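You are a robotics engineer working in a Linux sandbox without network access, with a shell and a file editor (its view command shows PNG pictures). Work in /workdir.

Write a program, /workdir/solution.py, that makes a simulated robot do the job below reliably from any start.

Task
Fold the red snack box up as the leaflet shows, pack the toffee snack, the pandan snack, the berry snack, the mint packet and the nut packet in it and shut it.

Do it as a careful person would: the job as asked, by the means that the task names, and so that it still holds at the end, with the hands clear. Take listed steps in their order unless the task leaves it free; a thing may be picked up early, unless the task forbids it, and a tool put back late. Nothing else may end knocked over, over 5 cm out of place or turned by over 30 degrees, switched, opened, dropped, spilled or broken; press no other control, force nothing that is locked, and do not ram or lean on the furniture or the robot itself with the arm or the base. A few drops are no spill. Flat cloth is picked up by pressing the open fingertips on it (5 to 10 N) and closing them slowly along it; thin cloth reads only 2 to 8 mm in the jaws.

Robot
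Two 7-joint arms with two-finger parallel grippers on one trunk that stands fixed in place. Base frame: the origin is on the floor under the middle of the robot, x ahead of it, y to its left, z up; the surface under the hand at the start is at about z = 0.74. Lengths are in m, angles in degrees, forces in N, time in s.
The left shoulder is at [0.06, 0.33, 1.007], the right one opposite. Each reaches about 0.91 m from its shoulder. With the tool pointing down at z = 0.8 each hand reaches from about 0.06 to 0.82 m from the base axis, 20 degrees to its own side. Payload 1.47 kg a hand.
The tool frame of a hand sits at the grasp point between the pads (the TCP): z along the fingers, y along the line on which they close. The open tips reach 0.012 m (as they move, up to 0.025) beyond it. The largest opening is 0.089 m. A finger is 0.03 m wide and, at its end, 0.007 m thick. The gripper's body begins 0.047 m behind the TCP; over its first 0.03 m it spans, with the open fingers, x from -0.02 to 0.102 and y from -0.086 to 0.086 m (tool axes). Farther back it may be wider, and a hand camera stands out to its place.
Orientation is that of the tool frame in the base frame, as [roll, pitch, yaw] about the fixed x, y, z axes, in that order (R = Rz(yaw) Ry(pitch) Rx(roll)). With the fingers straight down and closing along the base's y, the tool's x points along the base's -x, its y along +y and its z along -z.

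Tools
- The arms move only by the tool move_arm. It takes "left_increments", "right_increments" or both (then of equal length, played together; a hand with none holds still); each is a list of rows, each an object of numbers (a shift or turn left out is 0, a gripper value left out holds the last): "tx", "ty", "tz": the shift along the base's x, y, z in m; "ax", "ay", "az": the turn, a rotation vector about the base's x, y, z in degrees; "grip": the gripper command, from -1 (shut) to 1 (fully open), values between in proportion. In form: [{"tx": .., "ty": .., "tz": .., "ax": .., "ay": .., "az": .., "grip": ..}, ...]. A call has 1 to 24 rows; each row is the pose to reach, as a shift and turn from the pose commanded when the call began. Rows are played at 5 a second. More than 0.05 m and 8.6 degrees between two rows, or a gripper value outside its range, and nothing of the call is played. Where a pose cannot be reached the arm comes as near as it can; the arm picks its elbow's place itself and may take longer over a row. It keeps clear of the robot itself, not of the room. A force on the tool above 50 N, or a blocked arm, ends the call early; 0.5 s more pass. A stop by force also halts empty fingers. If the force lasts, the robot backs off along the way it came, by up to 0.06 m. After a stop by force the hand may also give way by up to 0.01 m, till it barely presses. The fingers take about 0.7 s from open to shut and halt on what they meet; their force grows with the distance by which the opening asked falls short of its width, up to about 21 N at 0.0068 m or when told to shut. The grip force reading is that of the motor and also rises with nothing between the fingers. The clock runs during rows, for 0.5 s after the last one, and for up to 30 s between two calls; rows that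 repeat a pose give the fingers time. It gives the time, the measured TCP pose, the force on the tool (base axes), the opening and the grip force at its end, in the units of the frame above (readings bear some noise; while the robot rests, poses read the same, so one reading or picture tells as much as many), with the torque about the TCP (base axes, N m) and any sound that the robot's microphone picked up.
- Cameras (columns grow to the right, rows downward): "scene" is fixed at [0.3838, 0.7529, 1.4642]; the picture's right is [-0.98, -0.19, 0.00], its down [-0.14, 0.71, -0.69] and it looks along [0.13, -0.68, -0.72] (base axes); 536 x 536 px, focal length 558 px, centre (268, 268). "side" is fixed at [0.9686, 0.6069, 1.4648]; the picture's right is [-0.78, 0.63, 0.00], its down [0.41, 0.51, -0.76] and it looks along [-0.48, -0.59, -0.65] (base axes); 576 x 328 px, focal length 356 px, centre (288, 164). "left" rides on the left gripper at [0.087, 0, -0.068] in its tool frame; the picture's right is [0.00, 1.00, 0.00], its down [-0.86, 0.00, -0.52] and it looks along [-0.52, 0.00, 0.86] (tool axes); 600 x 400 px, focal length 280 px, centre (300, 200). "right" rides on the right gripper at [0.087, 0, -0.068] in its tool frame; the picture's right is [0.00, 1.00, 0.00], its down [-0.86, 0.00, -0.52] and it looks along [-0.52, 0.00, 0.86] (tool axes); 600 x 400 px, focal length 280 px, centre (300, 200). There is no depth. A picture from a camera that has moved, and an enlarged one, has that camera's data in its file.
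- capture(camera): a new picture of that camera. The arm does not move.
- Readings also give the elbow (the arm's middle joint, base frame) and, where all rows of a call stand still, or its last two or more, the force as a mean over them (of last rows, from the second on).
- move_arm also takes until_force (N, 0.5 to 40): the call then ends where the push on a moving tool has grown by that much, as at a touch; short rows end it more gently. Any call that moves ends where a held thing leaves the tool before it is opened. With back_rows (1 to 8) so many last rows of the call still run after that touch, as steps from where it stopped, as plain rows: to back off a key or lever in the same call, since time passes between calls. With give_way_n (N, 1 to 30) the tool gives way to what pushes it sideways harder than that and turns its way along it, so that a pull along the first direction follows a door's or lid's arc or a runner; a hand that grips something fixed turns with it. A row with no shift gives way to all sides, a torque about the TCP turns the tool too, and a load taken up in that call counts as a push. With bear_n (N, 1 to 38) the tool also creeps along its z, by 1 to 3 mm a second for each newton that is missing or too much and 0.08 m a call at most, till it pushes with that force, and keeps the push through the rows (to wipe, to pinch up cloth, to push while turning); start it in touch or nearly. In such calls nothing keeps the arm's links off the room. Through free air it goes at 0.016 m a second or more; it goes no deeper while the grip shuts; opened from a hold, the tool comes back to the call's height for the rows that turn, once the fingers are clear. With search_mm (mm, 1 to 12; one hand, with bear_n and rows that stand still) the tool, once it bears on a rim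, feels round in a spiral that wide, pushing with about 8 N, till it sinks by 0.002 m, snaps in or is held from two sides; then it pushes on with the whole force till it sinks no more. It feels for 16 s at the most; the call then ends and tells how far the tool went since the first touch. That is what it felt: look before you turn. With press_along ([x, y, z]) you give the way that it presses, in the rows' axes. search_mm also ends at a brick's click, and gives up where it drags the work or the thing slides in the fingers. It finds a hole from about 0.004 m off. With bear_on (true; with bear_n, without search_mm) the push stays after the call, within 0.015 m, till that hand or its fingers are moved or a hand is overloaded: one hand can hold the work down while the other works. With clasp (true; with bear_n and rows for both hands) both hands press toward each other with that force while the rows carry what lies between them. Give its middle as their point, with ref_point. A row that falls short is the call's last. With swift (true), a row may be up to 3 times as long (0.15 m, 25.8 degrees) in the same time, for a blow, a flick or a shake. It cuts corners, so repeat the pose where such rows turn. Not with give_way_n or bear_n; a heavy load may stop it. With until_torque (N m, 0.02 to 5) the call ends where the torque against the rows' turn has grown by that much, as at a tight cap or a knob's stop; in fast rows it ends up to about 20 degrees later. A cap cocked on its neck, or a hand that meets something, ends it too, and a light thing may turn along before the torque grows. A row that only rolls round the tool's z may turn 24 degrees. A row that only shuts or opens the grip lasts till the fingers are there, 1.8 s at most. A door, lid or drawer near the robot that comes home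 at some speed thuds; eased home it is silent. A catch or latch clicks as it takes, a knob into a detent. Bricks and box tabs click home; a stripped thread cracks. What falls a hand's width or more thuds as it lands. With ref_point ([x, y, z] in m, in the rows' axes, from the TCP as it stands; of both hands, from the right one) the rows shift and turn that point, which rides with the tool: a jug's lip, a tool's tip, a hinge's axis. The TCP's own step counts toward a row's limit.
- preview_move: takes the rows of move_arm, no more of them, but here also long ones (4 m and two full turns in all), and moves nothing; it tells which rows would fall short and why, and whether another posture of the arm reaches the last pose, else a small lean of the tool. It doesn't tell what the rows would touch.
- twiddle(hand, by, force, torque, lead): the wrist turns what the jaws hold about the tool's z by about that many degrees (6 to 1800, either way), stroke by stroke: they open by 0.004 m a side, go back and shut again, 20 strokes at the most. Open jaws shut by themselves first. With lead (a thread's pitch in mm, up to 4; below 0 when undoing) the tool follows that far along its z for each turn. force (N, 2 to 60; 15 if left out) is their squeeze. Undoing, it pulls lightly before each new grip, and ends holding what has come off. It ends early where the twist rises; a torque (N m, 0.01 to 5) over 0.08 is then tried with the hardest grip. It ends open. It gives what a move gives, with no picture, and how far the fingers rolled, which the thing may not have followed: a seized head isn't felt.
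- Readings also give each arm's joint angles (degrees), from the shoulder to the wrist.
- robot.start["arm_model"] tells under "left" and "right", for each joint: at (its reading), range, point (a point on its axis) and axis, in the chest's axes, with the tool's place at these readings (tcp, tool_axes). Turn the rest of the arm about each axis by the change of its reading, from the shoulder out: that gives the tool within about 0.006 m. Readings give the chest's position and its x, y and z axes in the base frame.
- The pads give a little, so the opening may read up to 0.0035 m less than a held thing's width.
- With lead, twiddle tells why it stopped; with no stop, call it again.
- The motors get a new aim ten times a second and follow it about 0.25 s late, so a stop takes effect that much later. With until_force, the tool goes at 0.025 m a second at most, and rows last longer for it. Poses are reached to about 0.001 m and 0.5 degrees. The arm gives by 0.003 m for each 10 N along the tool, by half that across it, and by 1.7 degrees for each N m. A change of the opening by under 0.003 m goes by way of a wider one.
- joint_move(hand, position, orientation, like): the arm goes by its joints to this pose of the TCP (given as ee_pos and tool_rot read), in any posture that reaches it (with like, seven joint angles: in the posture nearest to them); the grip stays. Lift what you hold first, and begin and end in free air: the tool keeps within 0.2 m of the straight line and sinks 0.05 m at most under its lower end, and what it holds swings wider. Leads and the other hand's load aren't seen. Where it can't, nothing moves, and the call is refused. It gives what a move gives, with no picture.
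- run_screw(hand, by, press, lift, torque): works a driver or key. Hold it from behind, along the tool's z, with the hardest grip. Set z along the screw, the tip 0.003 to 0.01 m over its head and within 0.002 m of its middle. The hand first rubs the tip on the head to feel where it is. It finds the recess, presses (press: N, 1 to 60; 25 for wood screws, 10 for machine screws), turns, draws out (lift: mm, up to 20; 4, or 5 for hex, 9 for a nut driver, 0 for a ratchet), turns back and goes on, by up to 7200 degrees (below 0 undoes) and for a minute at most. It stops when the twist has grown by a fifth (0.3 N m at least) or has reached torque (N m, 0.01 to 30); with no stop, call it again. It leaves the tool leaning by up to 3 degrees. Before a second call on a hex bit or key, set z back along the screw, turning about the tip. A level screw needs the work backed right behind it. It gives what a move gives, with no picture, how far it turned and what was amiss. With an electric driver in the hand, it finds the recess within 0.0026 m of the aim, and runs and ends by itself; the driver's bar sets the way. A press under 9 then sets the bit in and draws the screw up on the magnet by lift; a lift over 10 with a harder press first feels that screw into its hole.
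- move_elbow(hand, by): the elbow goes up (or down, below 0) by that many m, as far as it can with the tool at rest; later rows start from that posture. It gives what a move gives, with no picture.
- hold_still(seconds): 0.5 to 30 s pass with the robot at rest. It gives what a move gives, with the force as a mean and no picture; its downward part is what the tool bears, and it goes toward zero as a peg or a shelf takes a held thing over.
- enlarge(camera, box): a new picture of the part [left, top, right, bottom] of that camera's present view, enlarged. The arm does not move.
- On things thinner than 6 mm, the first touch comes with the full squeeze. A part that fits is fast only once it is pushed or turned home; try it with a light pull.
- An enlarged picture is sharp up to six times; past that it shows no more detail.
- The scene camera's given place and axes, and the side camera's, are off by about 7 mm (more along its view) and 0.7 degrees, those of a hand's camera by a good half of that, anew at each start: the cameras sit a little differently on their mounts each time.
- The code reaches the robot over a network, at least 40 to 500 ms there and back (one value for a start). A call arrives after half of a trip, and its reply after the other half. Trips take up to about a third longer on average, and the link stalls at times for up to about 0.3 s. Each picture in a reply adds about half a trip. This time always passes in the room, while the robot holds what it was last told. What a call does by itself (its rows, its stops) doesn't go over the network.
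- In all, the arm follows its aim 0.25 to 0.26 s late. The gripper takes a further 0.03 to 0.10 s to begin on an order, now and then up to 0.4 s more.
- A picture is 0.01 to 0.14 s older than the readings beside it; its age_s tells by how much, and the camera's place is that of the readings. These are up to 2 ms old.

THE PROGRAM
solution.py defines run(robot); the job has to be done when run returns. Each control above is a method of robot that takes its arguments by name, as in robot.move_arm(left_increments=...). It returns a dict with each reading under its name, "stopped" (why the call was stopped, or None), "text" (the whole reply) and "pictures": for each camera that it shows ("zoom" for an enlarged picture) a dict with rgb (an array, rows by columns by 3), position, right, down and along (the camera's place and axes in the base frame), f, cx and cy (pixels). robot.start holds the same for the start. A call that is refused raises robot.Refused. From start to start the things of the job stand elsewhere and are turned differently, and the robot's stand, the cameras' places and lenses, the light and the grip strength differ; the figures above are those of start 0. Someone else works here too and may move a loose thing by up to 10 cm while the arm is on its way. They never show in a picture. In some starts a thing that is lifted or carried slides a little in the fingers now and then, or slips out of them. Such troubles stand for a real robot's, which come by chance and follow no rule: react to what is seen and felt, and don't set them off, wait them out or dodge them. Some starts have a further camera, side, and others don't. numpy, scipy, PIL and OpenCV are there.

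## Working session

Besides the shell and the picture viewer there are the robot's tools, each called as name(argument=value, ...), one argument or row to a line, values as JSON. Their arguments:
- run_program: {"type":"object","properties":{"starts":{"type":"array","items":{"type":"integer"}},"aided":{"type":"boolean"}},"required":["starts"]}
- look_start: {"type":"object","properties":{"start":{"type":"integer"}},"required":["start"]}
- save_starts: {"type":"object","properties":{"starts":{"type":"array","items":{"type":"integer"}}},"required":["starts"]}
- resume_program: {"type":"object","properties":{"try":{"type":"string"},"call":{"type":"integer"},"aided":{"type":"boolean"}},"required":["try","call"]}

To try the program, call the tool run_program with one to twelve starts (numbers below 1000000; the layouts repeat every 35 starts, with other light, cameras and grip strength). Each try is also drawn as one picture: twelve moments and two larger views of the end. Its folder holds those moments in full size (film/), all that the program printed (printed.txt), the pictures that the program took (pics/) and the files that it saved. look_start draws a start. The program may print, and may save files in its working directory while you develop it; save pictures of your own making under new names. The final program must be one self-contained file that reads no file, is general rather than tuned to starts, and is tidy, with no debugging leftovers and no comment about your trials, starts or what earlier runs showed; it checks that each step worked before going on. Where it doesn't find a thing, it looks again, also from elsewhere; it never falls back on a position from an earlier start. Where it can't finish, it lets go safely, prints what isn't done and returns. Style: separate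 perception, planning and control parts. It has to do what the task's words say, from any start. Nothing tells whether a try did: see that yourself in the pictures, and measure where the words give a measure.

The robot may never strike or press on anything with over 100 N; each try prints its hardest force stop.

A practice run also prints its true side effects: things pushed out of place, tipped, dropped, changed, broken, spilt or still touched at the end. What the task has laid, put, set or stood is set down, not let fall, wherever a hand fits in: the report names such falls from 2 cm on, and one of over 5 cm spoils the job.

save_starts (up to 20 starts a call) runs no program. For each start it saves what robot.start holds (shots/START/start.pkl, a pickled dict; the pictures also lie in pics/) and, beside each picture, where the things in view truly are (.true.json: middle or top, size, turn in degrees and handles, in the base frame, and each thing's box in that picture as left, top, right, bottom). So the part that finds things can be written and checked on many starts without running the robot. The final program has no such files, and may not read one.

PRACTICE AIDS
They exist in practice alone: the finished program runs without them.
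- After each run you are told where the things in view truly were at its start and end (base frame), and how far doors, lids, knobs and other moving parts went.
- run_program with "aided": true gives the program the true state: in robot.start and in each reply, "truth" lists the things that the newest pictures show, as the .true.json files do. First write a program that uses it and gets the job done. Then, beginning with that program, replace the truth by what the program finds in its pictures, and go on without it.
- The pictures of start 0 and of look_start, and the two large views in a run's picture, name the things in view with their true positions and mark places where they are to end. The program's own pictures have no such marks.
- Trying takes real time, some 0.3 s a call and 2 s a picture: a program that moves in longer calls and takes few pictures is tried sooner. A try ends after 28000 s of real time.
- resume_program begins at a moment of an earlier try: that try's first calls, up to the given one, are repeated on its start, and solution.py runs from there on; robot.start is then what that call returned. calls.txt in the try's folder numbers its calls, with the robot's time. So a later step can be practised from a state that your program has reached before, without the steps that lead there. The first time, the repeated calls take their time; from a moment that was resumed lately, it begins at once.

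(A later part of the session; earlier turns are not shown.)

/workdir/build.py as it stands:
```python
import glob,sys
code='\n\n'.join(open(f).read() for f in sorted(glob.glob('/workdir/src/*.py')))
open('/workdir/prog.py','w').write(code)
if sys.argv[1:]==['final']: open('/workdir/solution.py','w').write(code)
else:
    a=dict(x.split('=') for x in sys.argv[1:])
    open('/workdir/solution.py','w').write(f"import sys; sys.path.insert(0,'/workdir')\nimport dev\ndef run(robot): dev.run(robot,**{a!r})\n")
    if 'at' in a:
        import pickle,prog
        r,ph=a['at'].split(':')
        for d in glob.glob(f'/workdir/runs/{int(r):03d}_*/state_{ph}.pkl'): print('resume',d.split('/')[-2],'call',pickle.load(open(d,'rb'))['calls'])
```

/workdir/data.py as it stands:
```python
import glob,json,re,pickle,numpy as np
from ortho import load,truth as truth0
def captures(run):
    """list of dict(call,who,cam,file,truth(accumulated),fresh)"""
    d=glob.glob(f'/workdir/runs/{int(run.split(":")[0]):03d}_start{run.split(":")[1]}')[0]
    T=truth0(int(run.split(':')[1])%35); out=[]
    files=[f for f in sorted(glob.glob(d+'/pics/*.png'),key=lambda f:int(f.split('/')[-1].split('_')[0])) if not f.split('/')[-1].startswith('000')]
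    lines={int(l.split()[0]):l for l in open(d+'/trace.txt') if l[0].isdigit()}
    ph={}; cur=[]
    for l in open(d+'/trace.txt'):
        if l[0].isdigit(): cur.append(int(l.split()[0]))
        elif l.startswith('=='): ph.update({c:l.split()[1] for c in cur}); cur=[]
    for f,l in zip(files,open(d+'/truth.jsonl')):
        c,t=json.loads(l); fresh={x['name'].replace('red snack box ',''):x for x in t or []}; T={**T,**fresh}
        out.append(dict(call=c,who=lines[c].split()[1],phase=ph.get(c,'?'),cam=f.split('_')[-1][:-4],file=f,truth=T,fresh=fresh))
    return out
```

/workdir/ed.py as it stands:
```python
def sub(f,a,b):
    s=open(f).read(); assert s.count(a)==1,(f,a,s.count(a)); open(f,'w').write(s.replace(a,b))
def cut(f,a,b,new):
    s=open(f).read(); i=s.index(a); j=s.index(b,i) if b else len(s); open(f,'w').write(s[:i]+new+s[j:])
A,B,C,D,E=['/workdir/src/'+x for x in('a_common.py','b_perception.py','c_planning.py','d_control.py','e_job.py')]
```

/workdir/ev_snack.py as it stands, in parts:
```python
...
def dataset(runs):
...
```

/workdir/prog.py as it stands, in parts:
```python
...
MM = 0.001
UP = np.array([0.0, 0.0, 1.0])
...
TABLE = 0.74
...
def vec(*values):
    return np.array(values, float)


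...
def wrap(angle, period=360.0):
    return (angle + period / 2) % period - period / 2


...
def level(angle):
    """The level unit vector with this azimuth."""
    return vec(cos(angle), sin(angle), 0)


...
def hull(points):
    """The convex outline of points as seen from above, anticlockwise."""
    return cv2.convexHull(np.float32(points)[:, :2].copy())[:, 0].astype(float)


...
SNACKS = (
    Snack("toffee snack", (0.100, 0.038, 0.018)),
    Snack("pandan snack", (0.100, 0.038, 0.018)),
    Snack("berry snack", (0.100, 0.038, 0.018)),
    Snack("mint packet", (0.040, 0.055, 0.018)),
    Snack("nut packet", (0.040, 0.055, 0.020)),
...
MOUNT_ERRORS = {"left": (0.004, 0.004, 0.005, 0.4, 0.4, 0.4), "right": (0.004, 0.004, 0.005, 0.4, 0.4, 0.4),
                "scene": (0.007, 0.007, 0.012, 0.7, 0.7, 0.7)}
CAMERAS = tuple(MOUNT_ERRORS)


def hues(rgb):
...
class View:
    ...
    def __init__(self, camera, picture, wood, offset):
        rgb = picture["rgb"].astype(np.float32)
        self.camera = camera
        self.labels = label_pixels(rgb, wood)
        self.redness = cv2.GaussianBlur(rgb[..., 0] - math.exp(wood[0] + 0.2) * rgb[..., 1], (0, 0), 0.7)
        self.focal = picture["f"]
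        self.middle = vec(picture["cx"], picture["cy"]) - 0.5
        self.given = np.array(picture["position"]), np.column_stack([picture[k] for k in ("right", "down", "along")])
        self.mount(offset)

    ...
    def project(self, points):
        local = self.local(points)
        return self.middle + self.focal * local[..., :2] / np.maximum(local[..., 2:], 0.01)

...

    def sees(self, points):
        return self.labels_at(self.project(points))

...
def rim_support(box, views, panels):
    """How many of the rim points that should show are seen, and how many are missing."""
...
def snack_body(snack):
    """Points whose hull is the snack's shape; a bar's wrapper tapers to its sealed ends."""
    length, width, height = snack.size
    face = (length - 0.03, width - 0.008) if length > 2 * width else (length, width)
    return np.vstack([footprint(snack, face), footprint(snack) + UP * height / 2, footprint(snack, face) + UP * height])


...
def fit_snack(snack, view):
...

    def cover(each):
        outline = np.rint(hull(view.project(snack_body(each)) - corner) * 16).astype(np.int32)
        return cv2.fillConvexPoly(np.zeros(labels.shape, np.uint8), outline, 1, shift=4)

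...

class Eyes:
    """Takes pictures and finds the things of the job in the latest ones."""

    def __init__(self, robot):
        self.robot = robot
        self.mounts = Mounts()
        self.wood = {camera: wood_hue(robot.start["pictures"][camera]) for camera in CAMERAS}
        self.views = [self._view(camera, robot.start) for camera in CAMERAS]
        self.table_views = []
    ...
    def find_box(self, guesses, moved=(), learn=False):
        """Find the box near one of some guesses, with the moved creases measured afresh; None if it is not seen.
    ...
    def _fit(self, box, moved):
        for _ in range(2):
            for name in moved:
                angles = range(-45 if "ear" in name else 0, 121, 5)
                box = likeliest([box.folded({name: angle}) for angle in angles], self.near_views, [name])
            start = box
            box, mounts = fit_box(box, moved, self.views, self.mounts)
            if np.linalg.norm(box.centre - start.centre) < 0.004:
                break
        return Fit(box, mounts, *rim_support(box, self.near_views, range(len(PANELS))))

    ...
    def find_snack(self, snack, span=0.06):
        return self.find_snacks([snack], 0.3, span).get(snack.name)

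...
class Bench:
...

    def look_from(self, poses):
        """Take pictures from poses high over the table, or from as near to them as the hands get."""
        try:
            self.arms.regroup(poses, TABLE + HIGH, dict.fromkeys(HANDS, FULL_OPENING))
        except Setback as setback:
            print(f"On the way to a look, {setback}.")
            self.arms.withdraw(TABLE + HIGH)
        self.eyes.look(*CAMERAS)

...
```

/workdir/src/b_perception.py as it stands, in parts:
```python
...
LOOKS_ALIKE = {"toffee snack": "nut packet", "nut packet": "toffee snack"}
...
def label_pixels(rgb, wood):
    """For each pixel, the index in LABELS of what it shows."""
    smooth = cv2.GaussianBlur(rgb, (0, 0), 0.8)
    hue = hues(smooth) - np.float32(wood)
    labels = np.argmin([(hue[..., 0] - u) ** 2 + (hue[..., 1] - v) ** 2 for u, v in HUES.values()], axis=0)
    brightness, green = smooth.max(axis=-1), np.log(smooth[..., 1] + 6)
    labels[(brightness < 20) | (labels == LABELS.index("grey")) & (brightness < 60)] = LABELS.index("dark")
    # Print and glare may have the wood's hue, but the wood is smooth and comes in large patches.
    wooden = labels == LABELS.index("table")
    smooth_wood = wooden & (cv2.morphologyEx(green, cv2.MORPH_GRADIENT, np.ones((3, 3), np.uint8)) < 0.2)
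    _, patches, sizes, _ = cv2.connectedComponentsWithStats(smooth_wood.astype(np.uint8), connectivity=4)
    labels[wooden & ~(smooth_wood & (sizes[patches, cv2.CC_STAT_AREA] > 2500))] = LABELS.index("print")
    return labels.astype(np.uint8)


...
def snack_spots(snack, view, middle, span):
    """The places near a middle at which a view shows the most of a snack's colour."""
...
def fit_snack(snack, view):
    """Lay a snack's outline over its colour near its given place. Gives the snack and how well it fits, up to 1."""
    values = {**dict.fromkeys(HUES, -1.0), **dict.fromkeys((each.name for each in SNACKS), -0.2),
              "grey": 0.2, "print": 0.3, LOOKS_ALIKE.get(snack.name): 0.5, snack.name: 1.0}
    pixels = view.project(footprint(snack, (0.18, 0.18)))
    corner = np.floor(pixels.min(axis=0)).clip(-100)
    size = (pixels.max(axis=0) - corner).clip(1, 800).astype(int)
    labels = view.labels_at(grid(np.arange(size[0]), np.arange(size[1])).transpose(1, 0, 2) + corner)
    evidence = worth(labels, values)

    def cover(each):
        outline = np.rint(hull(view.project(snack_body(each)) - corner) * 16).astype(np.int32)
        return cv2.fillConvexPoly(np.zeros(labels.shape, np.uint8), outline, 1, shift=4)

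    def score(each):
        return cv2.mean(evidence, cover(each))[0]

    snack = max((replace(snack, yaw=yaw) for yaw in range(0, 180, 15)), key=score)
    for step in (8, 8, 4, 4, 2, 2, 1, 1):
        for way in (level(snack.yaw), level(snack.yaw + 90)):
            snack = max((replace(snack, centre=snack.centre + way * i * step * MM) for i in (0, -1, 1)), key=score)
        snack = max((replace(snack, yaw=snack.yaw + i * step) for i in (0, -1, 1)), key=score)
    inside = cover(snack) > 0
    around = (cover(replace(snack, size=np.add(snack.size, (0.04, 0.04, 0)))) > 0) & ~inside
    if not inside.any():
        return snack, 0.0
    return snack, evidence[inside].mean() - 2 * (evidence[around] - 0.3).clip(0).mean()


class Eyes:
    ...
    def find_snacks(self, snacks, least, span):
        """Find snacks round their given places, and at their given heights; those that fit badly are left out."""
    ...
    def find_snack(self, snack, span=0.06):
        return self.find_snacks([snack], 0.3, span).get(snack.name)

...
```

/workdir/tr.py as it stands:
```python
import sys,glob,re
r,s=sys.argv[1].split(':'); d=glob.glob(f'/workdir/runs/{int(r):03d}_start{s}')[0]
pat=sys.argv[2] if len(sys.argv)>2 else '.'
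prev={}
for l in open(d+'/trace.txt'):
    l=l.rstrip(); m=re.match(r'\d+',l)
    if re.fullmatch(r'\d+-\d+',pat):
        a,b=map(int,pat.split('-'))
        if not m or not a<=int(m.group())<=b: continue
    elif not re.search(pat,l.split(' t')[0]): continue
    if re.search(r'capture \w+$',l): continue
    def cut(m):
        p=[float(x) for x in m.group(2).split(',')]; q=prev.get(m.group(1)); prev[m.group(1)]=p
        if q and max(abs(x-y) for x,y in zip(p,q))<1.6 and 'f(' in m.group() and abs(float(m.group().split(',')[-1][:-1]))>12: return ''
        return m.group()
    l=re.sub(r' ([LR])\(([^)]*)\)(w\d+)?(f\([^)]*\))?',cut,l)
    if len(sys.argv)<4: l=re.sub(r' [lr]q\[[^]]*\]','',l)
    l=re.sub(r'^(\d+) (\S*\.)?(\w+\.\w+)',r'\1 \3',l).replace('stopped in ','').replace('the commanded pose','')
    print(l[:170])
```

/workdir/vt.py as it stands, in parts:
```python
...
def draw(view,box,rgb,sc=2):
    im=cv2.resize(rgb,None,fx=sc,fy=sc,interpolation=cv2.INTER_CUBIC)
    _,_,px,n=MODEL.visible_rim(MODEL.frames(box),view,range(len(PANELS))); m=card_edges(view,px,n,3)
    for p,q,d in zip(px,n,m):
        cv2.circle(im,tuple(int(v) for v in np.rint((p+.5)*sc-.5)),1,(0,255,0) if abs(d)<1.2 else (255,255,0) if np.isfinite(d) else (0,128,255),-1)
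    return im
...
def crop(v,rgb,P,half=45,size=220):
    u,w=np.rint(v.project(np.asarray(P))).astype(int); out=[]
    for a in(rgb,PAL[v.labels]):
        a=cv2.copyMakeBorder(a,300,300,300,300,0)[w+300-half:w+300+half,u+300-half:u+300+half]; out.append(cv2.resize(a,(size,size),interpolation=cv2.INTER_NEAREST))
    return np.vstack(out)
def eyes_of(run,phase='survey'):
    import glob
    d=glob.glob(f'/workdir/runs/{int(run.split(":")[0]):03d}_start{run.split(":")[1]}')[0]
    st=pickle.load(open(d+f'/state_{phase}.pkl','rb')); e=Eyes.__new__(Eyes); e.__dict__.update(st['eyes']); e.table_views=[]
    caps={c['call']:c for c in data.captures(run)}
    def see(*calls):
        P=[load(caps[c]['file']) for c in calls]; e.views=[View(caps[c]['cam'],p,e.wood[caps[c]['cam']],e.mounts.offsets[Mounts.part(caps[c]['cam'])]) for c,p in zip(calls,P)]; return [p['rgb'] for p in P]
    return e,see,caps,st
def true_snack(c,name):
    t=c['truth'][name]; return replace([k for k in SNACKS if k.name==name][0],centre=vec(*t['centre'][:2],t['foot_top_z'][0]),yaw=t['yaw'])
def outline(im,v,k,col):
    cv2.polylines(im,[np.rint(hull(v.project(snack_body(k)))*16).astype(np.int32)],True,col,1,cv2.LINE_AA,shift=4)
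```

```bash
cd /workdir && cat > t.py <<'EOF'
from vt import *
rows=[]
for run,calls,n in(('61:6',(19,319),'toffee snack'),('61:24',(372,),'mint packet'),('61:8',(383,),'mint packet'),('61:8',(391,405),'nut packet')):
    e,see,caps,st=eyes_of(run)
    for c in calls:
        rgb=see(c)[0].copy(); t=true_snack(caps[c],n); k=e.find_snack(t,.15); v=e.views[0]
        outline(rgb,v,t,(0,255,0)); k and outline(rgb,v,k,(0,0,255)); rows.append(crop(v,rgb,t.centre+UP*.01,140,280))
Image.fromarray(np.hstack(rows)).save('pics/a.jpg',quality=92)
EOF
python t.py
```

```text
(no output)
```

View /workdir/pics/a.jpg

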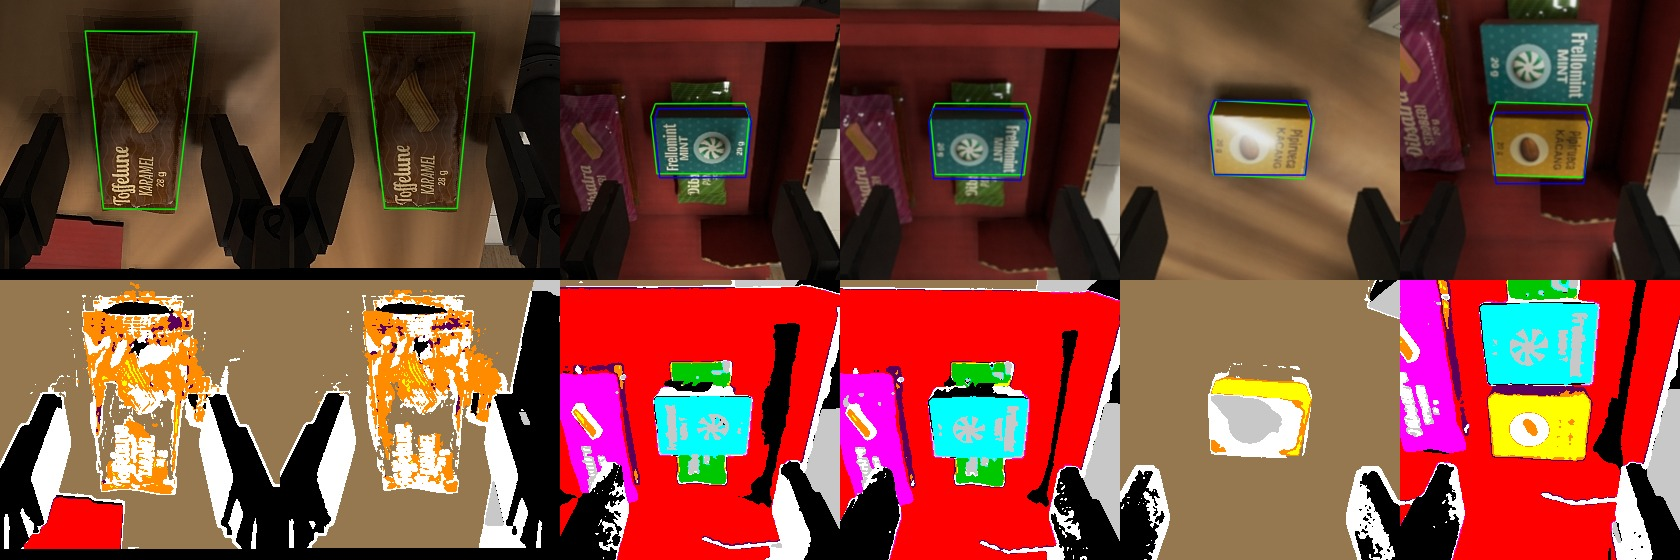

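```bash
cd /workdir && cat > /tmp/e3.py <<'EOF'
import sys; sys.path.insert(0,'/workdir')
from ed import *
sub(B,'''range(-45 if "ear" in name else 0, 121, 5)''','''range(-45 if name.endswith(" ear") else 0, 121, 5)''')
sub(B,'''        self.focal = picture["f"]
''','''        self.shades = np.log(cv2.GaussianBlur(rgb, (0, 0), 1.0) + 6)
        self.focal = picture["f"]
''')
sub(B,'''    def sees(self, points):''','''    def contrast(self, outline):
        """How sharply the colour changes across an outline in pixels, up to 1."""
        sides = np.roll(outline, -1, axis=0) - outline
        lengths = np.linalg.norm(sides, axis=1)
        points = outline + np.linspace(0.1, 0.9, 9)[:, None, None] * sides
        across = 1.5 * sides[:, ::-1] * (1, -1) / lengths[:, None]
        inner, outer = (cv2.remap(self.shades, np.float32(points + way), None, cv2.INTER_LINEAR,
                                  borderMode=cv2.BORDER_REPLICATE) for way in (-across, across))
        return np.average((np.linalg.norm(inner - outer, axis=-1) / CS).clip(max=1).mean(axis=0), weights=lengths)

    def sees(self, points):''')
cut(B,'''    def cover(each):''','''class Eyes:''','''    def outline(each):
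        return hull(view.project(snack_body(each)))

    def cover(pixels):
        return cv2.fillConvexPoly(np.zeros(labels.shape, np.uint8), np.rint((pixels - corner) * 16).astype(np.int32), 1, shift=4)

    def score(each):
        pixels = outline(each)
        return cv2.mean(evidence, cover(pixels))[0] + CW * view.contrast(pixels)

    def climb(each, strides):
        for stride in strides:
            for way in (level(each.yaw), level(each.yaw + 90)):
                each = max((replace(each, centre=each.centre + way * i * stride * MM) for i in (0, -1, 1)), key=score)
            each = max((replace(each, yaw=each.yaw + i * stride) for i in (0, -1, 1)), key=score)
        return each

    rough = sorted((climb(replace(snack, yaw=yaw), (8, 4)) for yaw in range(0, 180, 30)), key=score)
    snack = max((climb(each, (6, 3, 3, 2, 1, 1)) for each in rough[-2:]), key=score)
    inside = cover(outline(snack)) > 0
    around = (cover(outline(replace(snack, size=np.add(snack.size, (0.04, 0.04, 0))))) > 0) & ~inside
    if not inside.any():
        return snack, 0.0
    return snack, evidence[inside].mean() - 2 * (evidence[around] - 0.3).clip(0).mean()


''')
sub(B,'''CAMERAS = tuple(MOUNT_ERRORS)
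''','''CAMERAS = tuple(MOUNT_ERRORS)
import os; CS=float(os.environ.get('CS',.4)); CW=float(os.environ.get('CW',.5))
''')
EOF
python /tmp/e3.py; python build.py; for cw in 0 0.3 0.7; do echo CW $cw; CW=$cw python ev_snack.py 61; done
```

```text
CW 0
61:24 375 nut packet 23.9 0 q0.46
61:24 393 nut packet 5.4 9 q0.59
61:6 319 toffee snack NONE 0.27677846
61:6 387 nut packet 5.4 1 q0.43
61:8 386 nut packet NONE -0.009044382
61:8 405 nut packet 5.3 2 q0.66
128 pos/yaw/q percentiles 5,50,95,100
[[ 0.36  1.16  3.13 23.86]
 [ 0.    0.    2.    9.  ]
 [ 0.46  0.73  0.82  0.85]] 0.19s
CW 0.3
61:24 375 nut packet 24.5 0 q0.45
61:6 19 toffee snack NONE 0.28863955
61:6 319 toffee snack NONE 0.2582414
61:8 386 nut packet NONE -0.0043910467
127 pos/yaw/q percentiles 5,50,95,100
[[ 0.32  1.17  2.26 24.51]
 [ 0.    0.    1.    2.  ]
 [ 0.45  0.73  0.82  0.85]] 0.19s
CW 0.7
61:24 375 nut packet 24.5 0 q0.45
61:6 19 toffee snack NONE 0.29164502
61:6 319 toffee snack NONE 0.2582414
61:6 325 toffee snack NONE 0.29637295
61:8 386 nut packet NONE -0.00843312
126 pos/yaw/q percentiles 5,50,95,100
[[ 0.3   1.16  2.43 24.51]
 [ 0.    0.    1.    2.  ]
 [ 0.46  0.72  0.81  0.86]] 0.19s
```

```bash
cd /workdir && sed -i 's/cv2.CC_STAT_AREA\] > 2500/cv2.CC_STAT_AREA] > PA/; s/^import os; CS=/import os; PA=float(os.environ.get("PA",2500)); CS=/' src/b_perception.py && python build.py && cat > t.py <<'EOF'
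from ev_snack import *
T=[];F=[]
for run,e,see,c,name in dataset([61]):
    see(c['call']); t=true_snack(c,name); v=e.views[0]
    def best(k):
        r=[fit_snack(replace(k,centre=s),v) for s in snack_spots(k,v,k.centre,.15)]
        r=[(q,v.contrast(hull(v.project(snack_body(k)))),k) for k,q in r]
        return max(r,key=lambda x:x[0]) if r else (-1,0,k)
    q,ct,k=best(t); T.append((round(float(q),2),round(ct,2),run,c['call'],name))
    for o in SNACKS:
        if o.name!=name and np.linalg.norm(true_snack(c,o.name).centre-t.centre)>.05:
            q,ct,k=best(replace(o,centre=t.centre))
            if np.linalg.norm((k.centre-true_snack(c,o.name).centre)[:2])>.04: F.append((round(float(q),2),round(ct,2),run,c['call'],o.name,round(np.linalg.norm(k.centre-t.centre),2),name))
print(*sorted(T)[:10],sep='\n'); print(np.percentile([x[1] for x in T],[0,5,50]))
print('false, not the twin'); print(*sorted([f for f in F if not(LOOKS_ALIKE.get(f[4])==f[6] and f[5]<.04)])[-12:],sep='\n')
EOF
PA=9000 CW=.4 python t.py
```

```text
(-0.0, np.float64(0.96), '61:8', 386, 'nut packet')
(0.26, np.float64(0.82), '61:6', 319, 'toffee snack')
(0.31, np.float64(0.72), '61:6', 325, 'toffee snack')
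(0.41, np.float64(0.8), '61:12', 401, 'toffee snack')
(0.42, np.float64(0.66), '61:6', 387, 'nut packet')
(0.42, np.float64(0.97), '61:8', 391, 'nut packet')
(0.43, np.float64(1.0), '61:24', 380, 'nut packet')
(0.46, np.float64(0.79), '61:6', 19, 'toffee snack')
(0.46, np.float64(0.94), '61:6', 335, 'toffee snack')
(0.46, np.float64(0.96), '61:24', 328, 'toffee snack')
[0.66  0.739 0.95 ]
false, not the twin
(0.14, np.float64(0.49), '61:8', 351, 'nut packet', np.float64(0.07), 'pandan snack')
(0.15, np.float64(0.49), '61:24', 342, 'nut packet', np.float64(0.07), 'pandan snack')
(0.15, np.float64(0.52), '61:12', 19, 'nut packet', np.float64(0.1), 'berry snack')
(0.21, np.float64(0.55), '61:10', 338, 'nut packet', np.float64(0.07), 'pandan snack')
(0.23, np.float64(0.56), '61:12', 429, 'nut packet', np.float64(0.07), 'pandan snack')
(0.23, np.float64(0.62), '61:10', 355, 'toffee snack', np.float64(0.1), 'mint packet')
(0.24, np.float64(0.53), '61:21', 338, 'nut packet', np.float64(0.07), 'pandan snack')
(0.24, np.float64(0.58), '61:21', 28, 'nut packet', np.float64(0.1), 'pandan snack')
(0.25, np.float64(0.79), '61:6', 351, 'nut packet', np.float64(0.08), 'pandan snack')
(0.26, np.float64(0.62), '61:12', 26, 'nut packet', np.float64(0.16), 'berry snack')
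(0.27, np.float64(0.5), '61:12', 16, 'nut packet', np.float64(0.1), 'berry snack')
(0.28, np.float64(0.63), '61:24', 362, 'toffee snack', np.float64(0.11), 'mint packet')
```

```bash
cd /workdir && sed -i 's/cv2.CC_STAT_AREA\] > PA/cv2.CC_STAT_AREA] > 2500/; /^import os; PA=/d; s/ + CW \* view.contrast/ + 0.4 * view.contrast/; s/axis=-1) \/ CS)/axis=-1) \/ 0.4)/' src/b_perception.py && python - <<'EOF'
import sys; sys.path.insert(0,'/workdir')
from ed import *
sub(B,'''    return snack, evidence[inside].mean() - 2 * (evidence[around] - 0.3).clip(0).mean()
''','''    spill = (evidence[around] - 0.3).clip(0).mean()
    return snack, evidence[inside].mean() - 2 * spill + view.contrast(outline(snack)) - 0.75
''')
sub(B,"Gives the snack and how well it fits, up to 1.","Gives the snack and how well it fits, up to about 1.")
sub(B,"return self.find_snacks([snack], 0.3, span)","return self.find_snacks([snack], 0.2, span)")
EOF
python build.py && cat > t.py <<'EOF'
from ev_snack import *
T={};F=[];t0=time.time();n=0
for s in (6,8,10,12,21,24):
    run=f'61:{s}'; e,see,caps,st=eyes_of(run); edge=st['bench']['edge']
    for c in caps.values():
        if 'look_from' not in c['who'] or c['phase'] not in('survey','layout','nside','bears','back','flap'): continue
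        see(c['call']); v=e.views[0]; n+=1
        for k in SNACKS:
            t=true_snack(c,k.name)
            for sp in snack_spots(k,v,vec(edge+.2,0,TABLE),.75):
                f,q=fit_snack(replace(k,centre=sp),v); d=np.linalg.norm((f.centre-t.centre)[:2]); 
                if d<.03: T.setdefault((c['phase']=='survey',c['cam']=='scene'),[]).append((q,d*1000,abs(wrap(f.yaw-t.yaw,180))))
                else:
                    tw=LOOKS_ALIKE.get(k.name); F.append((round(float(q),2),run,c['call'],c['cam'],k.name,f.centre[:2].round(2).tolist(),'twin' if tw and np.linalg.norm((f.centre-true_snack(c,tw).centre)[:2])<.04 else ''))
print((time.time()-t0)/n,'s per view')
for k,v in T.items():
    v=np.array(v); print('survey,scene',k,len(v),np.percentile(v[:,0],[0,5,25,50]).round(2),'d of q>.5',np.percentile(v[v[:,0]>.5,1:],[50,95,100],axis=0).T.round(1).tolist())
print(*sorted(f for f in F if not f[-1])[-10:],sep='\n'); print(*sorted(f for f in F if f[-1])[-4:],sep='\n')
EOF
python t.py
```

```text
0.2616976015495531 s per view
survey,scene (True, False) 89 [-0.1   0.47  0.77  0.92] d of q>.5 [[1.3, 7.1, 16.1], [1.0, 7.9, 14.0]]
survey,scene (True, True) 83 [0.63 0.69 0.93 0.98] d of q>.5 [[1.8, 5.7, 28.0], [1.0, 5.0, 24.0]]
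survey,scene (False, False) 238 [-0.55 -0.02  0.35  0.58] d of q>.5 [[2.9, 11.2, 18.1], [4.0, 13.0, 82.0]]
survey,scene (False, True) 262 [-0.01  0.63  0.85  0.95] d of q>.5 [[1.9, 4.5, 9.3], [1.0, 4.0, 12.0]]
(0.38, '61:12', 6, 'left', 'berry snack', [0.61, -0.36], '')
(0.39, '61:21', 52, 'scene', 'berry snack', [1.19, -0.13], '')
(0.39, '61:21', 299, 'scene', 'berry snack', [1.19, -0.13], '')
(0.4, '61:21', 82, 'scene', 'berry snack', [1.19, -0.13], '')
(0.4, '61:21', 225, 'scene', 'berry snack', [1.19, -0.13], '')
(0.41, '61:21', 156, 'scene', 'berry snack', [1.19, -0.13], '')
(0.41, '61:6', 303, 'scene', 'toffee snack', [0.36, -0.47], '')
(0.45, '61:6', 145, 'scene', 'toffee snack', [0.36, -0.47], '')
(0.53, '61:6', 49, 'scene', 'toffee snack', [0.36, -0.48], '')
(0.56, '61:6', 70, 'scene', 'toffee snack', [0.37, -0.48], '')
(0.61, '61:12', 110, 'scene', 'nut packet', [0.69, -0.42], 'twin')
(0.69, '61:6', 13, 'scene', 'nut packet', [0.46, -0.34], 'twin')
(0.7, '61:6', 12, 'right', 'nut packet', [0.47, -0.36], 'twin')
(0.8, '61:24', 14, 'right', 'nut packet', [0.72, -0.34], 'twin')
```

```bash
cd /workdir && python - <<'EOF'
import sys; sys.path.insert(0,'/workdir')
from ed import *
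sub(B,'''    spill = (evidence[around] - 0.3).clip(0).mean()
    return snack, evidence[inside].mean() - 2 * spill''','''    spill = np.mean(evidence[around] > 0.4)
    return snack, evidence[inside].mean() - 1.4 * spill''')
EOF
python build.py && python t.py && python ev_snack.py 61; grep -n "toffee\|berry" runs/061_start6/trace.txt | head -12 | cut -c1-160
```

```text
0.2555701039054177 s per view
survey,scene (True, False) 89 [-0.1   0.47  0.77  0.92] d of q>.5 [[1.3, 7.1, 16.1], [1.0, 7.9, 14.0]]
survey,scene (True, True) 83 [0.62 0.69 0.93 0.98] d of q>.5 [[1.8, 5.7, 28.0], [1.0, 5.0, 24.0]]
survey,scene (False, False) 238 [-0.55 -0.02  0.35  0.58] d of q>.5 [[2.9, 11.2, 18.1], [4.0, 13.0, 82.0]]
survey,scene (False, True) 262 [-0.01  0.63  0.85  0.95] d of q>.5 [[1.9, 4.5, 9.3], [1.0, 4.0, 12.0]]
(0.38, '61:12', 6, 'left', 'berry snack', [0.61, -0.36], '')
(0.39, '61:21', 52, 'scene', 'berry snack', [1.19, -0.13], '')
(0.39, '61:21', 299, 'scene', 'berry snack', [1.19, -0.13], '')
(0.4, '61:21', 82, 'scene', 'berry snack', [1.19, -0.13], '')
(0.4, '61:21', 225, 'scene', 'berry snack', [1.19, -0.13], '')
(0.41, '61:21', 156, 'scene', 'berry snack', [1.19, -0.13], '')
(0.41, '61:6', 303, 'scene', 'toffee snack', [0.36, -0.47], '')
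(0.45, '61:6', 145, 'scene', 'toffee snack', [0.36, -0.47], '')
(0.53, '61:6', 49, 'scene', 'toffee snack', [0.36, -0.48], '')
(0.56, '61:6', 70, 'scene', 'toffee snack', [0.37, -0.48], '')
(0.56, '61:6', 49, 'scene', 'nut packet', [0.35, -0.46], 'twin')
(0.59, '61:6', 13, 'scene', 'nut packet', [0.46, -0.34], 'twin')
(0.65, '61:6', 12, 'right', 'nut packet', [0.47, -0.36], 'twin')
(0.76, '61:24', 14, 'right', 'nut packet', [0.72, -0.34], 'twin')
61:24 375 nut packet 24.5 0 q0.66
130 pos/yaw/q percentiles 5,50,95,100
[[ 0.36  1.2   2.31 24.51]
 [ 0.    0.    1.    2.  ]
 [ 0.57  0.9   1.03  1.08]] 0.18s
18:  edge 0.322 0.32 {'berry snack': ([0.493, -0.467], 84), 'nut packet': ([0.377, 0.323], 111), 'mint packet': ([0.57, 0.313], 95), 'pandan snack': ([0.633, -0
22:  snack toffee snack (0.459,-0.337,111) err(1.0,1.5,0)
26:  snack toffee snack (0.459,-0.336,111) err(0.6,1.9,0)
33:26 lies_at._look_for.look capture right toffee[0.362, -0.44, 0.749]-90/0
34:  snack toffee snack (0.363,-0.440,89) err(1.2,-0.0,-1)
358:  snack toffee snack (0.363,-0.440,90) err(0.7,0.4,0)
362:  snack toffee snack NONE
366:  snack toffee snack (0.363,-0.440,90) err(1.0,0.2,0)
370:  snack toffee snack (0.363,-0.440,89) err(1.3,0.2,-1)
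374:329 put_in_tray.glance.look capture right toffee[0.46, -0.135, 0.83]91/0
381:335 lies_at._look_for.look capture right toffee[0.462, -0.135, 0.752]92/0
382:  snack toffee snack (0.462,-0.134,91) err(0.1,0.6,-1)
```

```bash
cd /workdir && python - <<'EOF'
import sys; sys.path.insert(0,'/workdir')
from ed import *
sub(B,'''        return self.find_snacks([snack], 0.2, span).get(snack.name)''','''        twins = [replace(each, centre=snack.centre) for each in SNACKS if each.name == LOOKS_ALIKE.get(snack.name)]
        return self.find_snacks([snack, *twins], 0.2, span).get(snack.name)''')
EOF
python build.py; python ev_snack.py 61; python tr.py 61:12 158-164 q; python tr.py 61:12 196-236 q; grep -h "^  box" runs/061_*/trace.txt | awk '{print $2}' | awk -F/ '{print $1/($1+$2+0.01), $0}' | sort -n | head -24 | tr '\n' ';'
```

```text
61:24 375 nut packet 24.5 0 q0.66
130 pos/yaw/q percentiles 5,50,95,100
[[ 0.36  1.2   2.31 24.51]
 [ 0.    0.    1.    2.  ]
 [ 0.57  0.9   1.03  1.08]] 0.21s
158 glide._call t336 L(-130,106,100.1) R(1,-34,103.2)w70
159 glide._call t338 L(-127,106,84.7) R(1,-34,9.3)w70
160 press._call t339 R(0,-35,5.9)w71f(-1.1,-0.8,10.2)
161 press._call t341
164 withdraw._call t344 L(-127,107,105.0) R(-6,-36,6.2)w69 STOP row 4 (right hand): the held thing left the tool;   box[0.576, -0.135, 0.741]2/0
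196 glide._call t408 L(-3,22,8.1)f(-0.7,0.6,1.9) R(0,-215,100.5)
197 glide._call t409 L(0,21,11.2)
198 press._call t410 L(-0,22,7.8)f(-1.6,1.1,8.7)
199 press._call t412
202 glide._call t415 R(1,-215,3.7)
203 _meet_edge._call t416 R(-0,-215,0.1)f(-0.9,0.2,3.0)
204 _meet_edge._call t419 R(-0,-208,0.4)f(-0.8,-4.9,5.1)
205 _meet_edge._call t421 R(-0,-208,0.3)f(-0.2,-6.9,4.5)
206 _meet_edge._call t422 R(-0,-208,0.4)f(-0.3,-9.3,4.8)
207 move_by_turns._call t424 R(-2,-206,10.5)f(2.4,-2.8,1.0) T=2 F=4
208 move_by_turns._call t427 R(-1,-183,62.6) F=0
209 move_by_turns._call t428 R(-1,-171,75.5)
210 wait._call t430
211 _hoist._call t432 R(0,-219,56.2)
212 _hoist._call t434 R(0,-219,11.3)
213 _hoist._call t436 R(0,-207,2.6)f(0.6,-2.7,0.3)
214 move_by_turns._call t438 R(-0,-191,51.6)f(0.3,-7.7,2.5) I=15 T=18 F=12
215 move_by_turns._call t440 R(-2,-134,89.0) T=3 F=0 I=-2
216 move_by_turns._call t441 R(-2,-117,92.9)
217 lock_front._call t443 R(-1,-95,99.6)
218 lock_front._call t445 R(-0,-54,99.9)
219 lock_front._call t446 R(-1,-53,99.3)
220 lock_front._call t448 R(-1,-55,94.6)
221 lock_front._call t449 R(-0,-43,82.8)
222 lock_front._call t451 R(-0,-33,69.7)
223 lock_front._call t452 R(-1,-26,56.8)
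224 lock_front._call t454 R(-0,-27,43.2)
225 lock_front._call t455 R(-1,-34,30.2)
226 lock_front._call t457 R(0,-47,20.2)
227 lock_front._call t458 R(-1,-57,16.5)f(-1.2,-0.5,-1.6)
228 lock_front._call t460 R(-1,-59,27.5)
229 withdraw._call t461 L(-4,27,8.2)f(1.6,-0.4,1.2) R(-0,-59,47.3) box[0.575, -0.132, 0.741]2/0
230 withdraw._call t464 L(-5,26,185.8) R(1,-59,204.4)
231 glide._call t468 L(-4,228,197.6)w89 R(0,-81,217.4)w89
232 glide._call t469 L(-0,224,217.0)w89
233 glide._call t470 L(-1,224,217.1)w89 R(0,-81,217.3)w89
0.0535267 22/389;0.068291 28/382;0.104058 41/353;0.113799 47/366;0.125304 51/356;0.129493 54/363;0.335889 131/259;0.3417 136/262;0.367079 145/250;0.42818 161/215;0.446545 188/233;0.499944 45/45;0.523778 88/80;0.52973 89/79;0.544346 92/77;0.554644 71/57;0.555487 45/36;0.556644 54/43;0.563154 49/38;0.56377 53/41;0.568933 99/75;0.57004 61/46;0.578035 37/27;0.58434 45/32;
```

```bash
cd /workdir && grep -h "_meet_edge" runs/061_*/trace.txt | grep -o "^[0-9]* [a-z_.]*\|f([^)]*)" | tr '\n' ' ' | sed 's/\([0-9][0-9]*\) \(_[a-z]*\)\._meet_edge._call/\n\1\2/g' | awk '/hoist/{print $1,$NF}' | tr '\n' ' '; cat > t.py <<'EOF'
from vt import *
out=[]
for run,ph,c in(('61:12','fears',162),('61:12','front',None),('61:8','fwing',None),('61:8','p1',None)):
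    e,see,caps,st=eyes_of(run,ph); c=c or min(k for k in caps if k>st['calls'] and 'glance' in caps[k]['who'])
    rgb=see(c,c+1)[0]; b=e.find_box([st['bench']['box']]) or st['bench']['box']; print(rim_support(b,e.near_views,range(16)))
    out.append(draw(e.views[0],b,rgb,1.4))
Image.fromarray(np.vstack([np.hstack(out[:2]),np.hstack(out[2:])])).save('pics/a.jpg',quality=90)
EOF
python t.py
```

```text
143_hoist f(-2.9,5.1,25.3) 144_hoist f(-2.4,6.4,26.3) 145_hoist f(-4.2,-6.0,26.9) 203_hoist f(-0.9,0.2,3.0) 204_hoist f(-0.8,-4.9,5.1) 205_hoist f(-0.2,-6.9,4.5) 206_hoist f(-1.9,1.1,19.1) 245_hoist f(-1.5,-0.4,4.5) 246_hoist f(1.2,-5.5,4.4) 247_hoist f(-3.8,-2.3,30.8) 164_hoist f(-5.2,0.5,28.6) 165_hoist f(-4.8,0.6,28.5) 166_hoist f(-2.4,-5.2,24.0) 157_hoist f(-1.7,0.0,2.4) 158_hoist f(-5.0,-5.3,26.1) 153_hoist f(-1.3,-0.1,4.7) 154_hoist f(-1.9,-6.8,5.2) 155_hoist f(-5.8,-5.3,29.8) 166_hoist f(-2.0,2.0,4.0) 167_hoist f(-2.5,-5.0,5.3) 168_hoist f(-6.7,-4.2,28.7) (np.int64(45), np.int64(46))
(np.int64(86), np.int64(42))
(np.int64(68), np.int64(14))
(np.int64(41), np.int64(24))
```

View /workdir/pics/a.jpg

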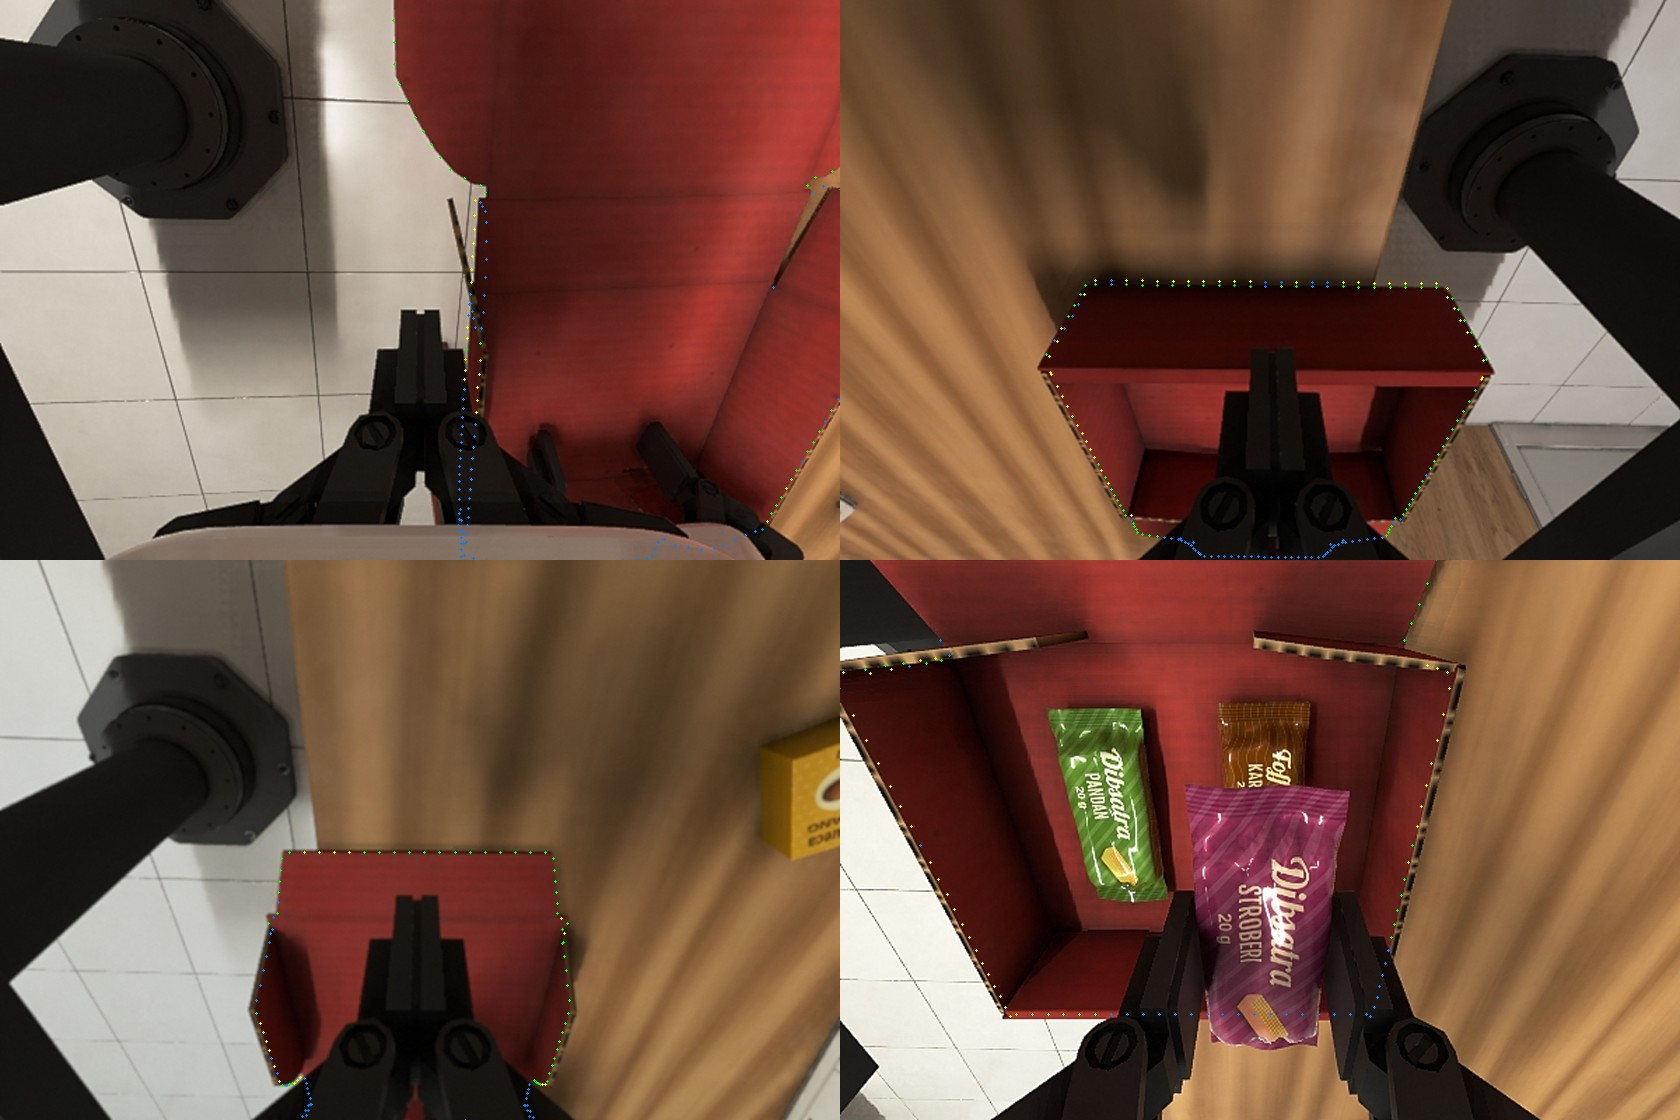

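```bash
cd /workdir && for s in 6 8 10 12 21 24; do echo "$s: $(grep -A3 -m1 '_hoist.move_by_turns' runs/061_start$s/trace.txt | grep -o ' [LR]([^)]*)f([^)]*)\| [FTI]=[-0-9]*' | grep -v ',2[0-9]\.[0-9])$\|,3[0-9]\.[0-9])$\|,1[6-9]\.[0-9])$' | tr -d '\n')"; done; grep -h "lid=\|front wall=\|back wall=" runs/061_*/trace.txt | cut -c7-
```

```text
6:  R(1,-206,9.6)f(1.0,-7.5,-0.6) I=2 T=2 F=3 R(0,-183,64.7)f(0.6,-5.1,1.5) I=14 T=15 F=23 R(0,-172,78.0)f(-0.9,-4.6,2.2) F=32 R(0,-171,78.1)f(0.6,-4.8,2.1)
8:  R(-1,-207,11.4)f(2.4,-6.6,-0.1) I=2 T=2 F=4 R(-1,-185,63.6)f(2.0,-3.9,1.5) I=12 T=14 F=23 R(-1,-173,78.1)f(-0.6,-4.0,1.8) F=33 R(-1,-172,78.5)f(-0.6,-5.3,2.2)
10:  L(1,-206,10.9)f(2.0,-5.8,-0.1) I=2 T=2 F=4 L(1,-186,62.7)f(-0.7,-5.2,1.0) I=11 T=12 F=24 L(0,-173,78.0)f(-0.9,-4.8,2.0) F=34 L(0,-173,78.3)f(-0.5,-4.4,2.8)
12:  R(-2,-206,10.5)f(2.4,-2.8,1.0) T=2 F=4 F=0
21:  L(1,-206,10.0)f(0.5,-6.7,-1.1) I=2 T=2 F=4 L(0,-184,64.0)f(0.2,-5.4,1.6) I=12 T=13 F=24 L(0,-173,77.0)f(-1.1,-4.6,2.2) F=33 L(0,-173,77.1)f(-0.4,-3.3,2.1)
24:  R(-0,-206,11.7)f(1.3,-7.6,0.1) I=2 T=2 F=4 R(-1,-183,65.6)f(0.3,-3.2,0.7) I=12 T=13 F=24 R(-0,-172,79.1)f(-0.1,-3.7,-0.4) F=35 R(-0,-172,79.2)f(0.4,-4.0,1.6)
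416/44 0.3s at(0.479,0.152,-1.8) err(0.4,1.1,0.2) front wall=85/90
352/65 167/306 0.3s at(0.480,0.153,-1.8)T err(0.2,-0.7,-0.1) back wall=38/38
363/119 265/217 0.7s at(0.481,0.164,-1.4) err(-0.2,0.5,-0.4) back wall=37/37
358/121 0.2s at(0.481,0.164,-1.4) err(-0.2,0.4,-0.4) back wall=37/37
379/33 202/231 237/153 285/130 0.5s at(0.481,0.163,-1.2) err(0.2,1.4,-0.2) lid=88/92
378/55 369/65 321/111 1.1s at(0.574,-0.131,2.3) err(-0.2,0.7,0.3) front wall=2/0 inner wall=-2/-2
404/56 0.3s at(0.574,-0.138,1.5) err(-0.7,0.6,0.5) front wall=85/90
370/53 172/297 0.4s at(0.575,-0.139,1.6)T err(-0.6,-0.2,-0.1) back wall=38/38
373/108 257/220 0.6s at(0.577,-0.158,1.8) err(-0.8,0.2,-0.2) back wall=37/38
355/123 0.2s at(0.577,-0.158,1.8) err(-0.9,0.3,-0.2) back wall=37/37
367/42 203/234 236/157 251/115 0.6s at(0.578,-0.160,1.8) err(-0.8,0.4,-0.2) lid=88/93 BAD
384/65 0.1s at(0.425,0.004,1.8) err(1.7,-0.7,-0.2) front wall=84/90 BAD
317/84 152/303 0.4s at(0.425,0.005,1.7)T err(1.7,-1.9,0.0) back wall=38/38
361/117 259/222 0.6s at(0.425,0.010,2.1) err(0.9,-0.9,0.1) back wall=37/38
349/129 0.2s at(0.425,0.010,2.1) err(1.1,-0.8,0.1) back wall=37/37
341/71 203/225 229/157 280/141 0.6s at(0.426,0.009,1.9) err(0.8,0.1,-0.1) lid=89/94 BAD
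395/59 0.3s at(0.472,-0.133,0.0) err(-0.1,1.4,0.0) front wall=85/90
329/82 165/284 0.4s at(0.472,-0.133,0.1)T err(-0.7,0.1,0.1) back wall=37/38
370/121 261/202 0.6s at(0.473,-0.149,-0.1) err(-0.1,0.2,-0.1) back wall=36/38
362/120 0.2s at(0.473,-0.149,-0.0) err(-0.3,0.2,-0.0) back wall=36/36
359/51 173/213 234/158 274/158 0.6s at(0.474,-0.150,-0.3) err(-0.3,1.2,-0.3) lid=88/92
413/46 0.3s at(0.424,-0.128,1.4) err(0.8,0.8,0.4) front wall=84/90 BAD
319/82 150/301 0.3s at(0.424,-0.129,1.5)T err(0.6,-0.5,0.3) back wall=38/38
368/112 271/213 0.6s at(0.426,-0.145,1.4) err(0.8,0.2,0.4) back wall=37/37
357/123 0.1s at(0.426,-0.145,1.4) err(0.7,0.1,0.4) back wall=37/37
350/54 173/235 231/159 277/137 0.5s at(0.426,-0.145,1.4) err(0.1,0.8,0.4) lid=89/92
400/56 0.3s at(0.532,-0.111,1.7) err(0.4,0.5,-0.3) front wall=85/90
322/101 170/295 0.4s at(0.533,-0.112,1.9)T err(0.8,0.6,0.1) back wall=37/37
351/117 249/214 0.3s at(0.534,-0.114,1.6) err(0.1,-0.3,-0.4) back wall=36/37
351/123 0.1s at(0.534,-0.114,1.6) err(0.2,-0.3,-0.4) back wall=36/36
354/55 211/216 224/168 270/145 0.5s at(0.535,-0.114,1.7) err(0.3,1.1,-0.3) lid=89/93
```

```bash
cd /workdir && for s in 6 12 24; do echo "#$s"; python tr.py 61:$s 'bring_over|put_in_tray.glance|set_down|lies_at' | grep -v "scene\|stay" | cut -c1-120 | tail -26; done 2>&1 | grep -B3 -A2 "STOP\|/[1-9]" | head -60
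```

```text
26 _look_for.look capture right toffee[0.362, -0.44, 0.749]-90/0
329 glance.look capture right toffee[0.46, -0.135, 0.83]91/0
331 glide._call t633 R(34,9,85.2)w38
332 set_down._call t638 R(36,9,7.3)w38 STOP row 16 (right hand): the force on the tool changed by as much as was
334 glide._call t640 R(36,9,86.6)w48
335 _look_for.look capture right toffee[0.462, -0.135, 0.752]92/0
345 glance.look capture right pandan[0.393, -0.135, 0.831]92/1
347 glide._call t661 R(-33,11,86.1)w38
348 set_down._call t665 R(-34,10,7.1)w38
350 glide._call t667 R(-36,9,86.5)w48
351 _look_for.look capture right pandan[0.391, -0.136, 0.752]92/0
361 glance.look capture right berry[0.46, -0.134, 0.829]-89/4
363 glide._call t689 R(34,10,86.2)w38
364 set_down._call t692 R(35,11,28.9)w38f(-1.3,0.5,7.6)
--
367 _look_for.look capture right berry[0.461, -0.132, 0.77]-88/0
376 glance.look capture left mint[0.396, -0.163, 0.832]91/0
378 glide._call t718 L(-31,-15,88.4)w55
379 set_down._call t722 L(-32,-14,25.8)w55 STOP row 13 (left hand): the force on the tool changed by as much as was a
381 glide._call t724 L(-33,-13,88.9)w65
382 _look_for.look capture left mint[0.394, -0.162, 0.77]91/0
--
407 set_down._call t819 R(36,11,7.3)w37
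409 glide._call t821 R(35,11,86.9)w48
410 _look_for.look capture right toffee[0.613, -0.146, 0.752]-88/0
423 glance.look capture right pandan[0.545, -0.148, 0.832]-88/1
425 glide._call t852 R(-32,11,86.4)w38
426 set_down._call t856 R(-32,10,6.5)w38 STOP row 16 (right hand): the force on the tool changed by as much as was
428 glide._call t859 R(-33,9,87.2)w48
429 _look_for.look capture right pandan[0.545, -0.149, 0.752]-88/0
```

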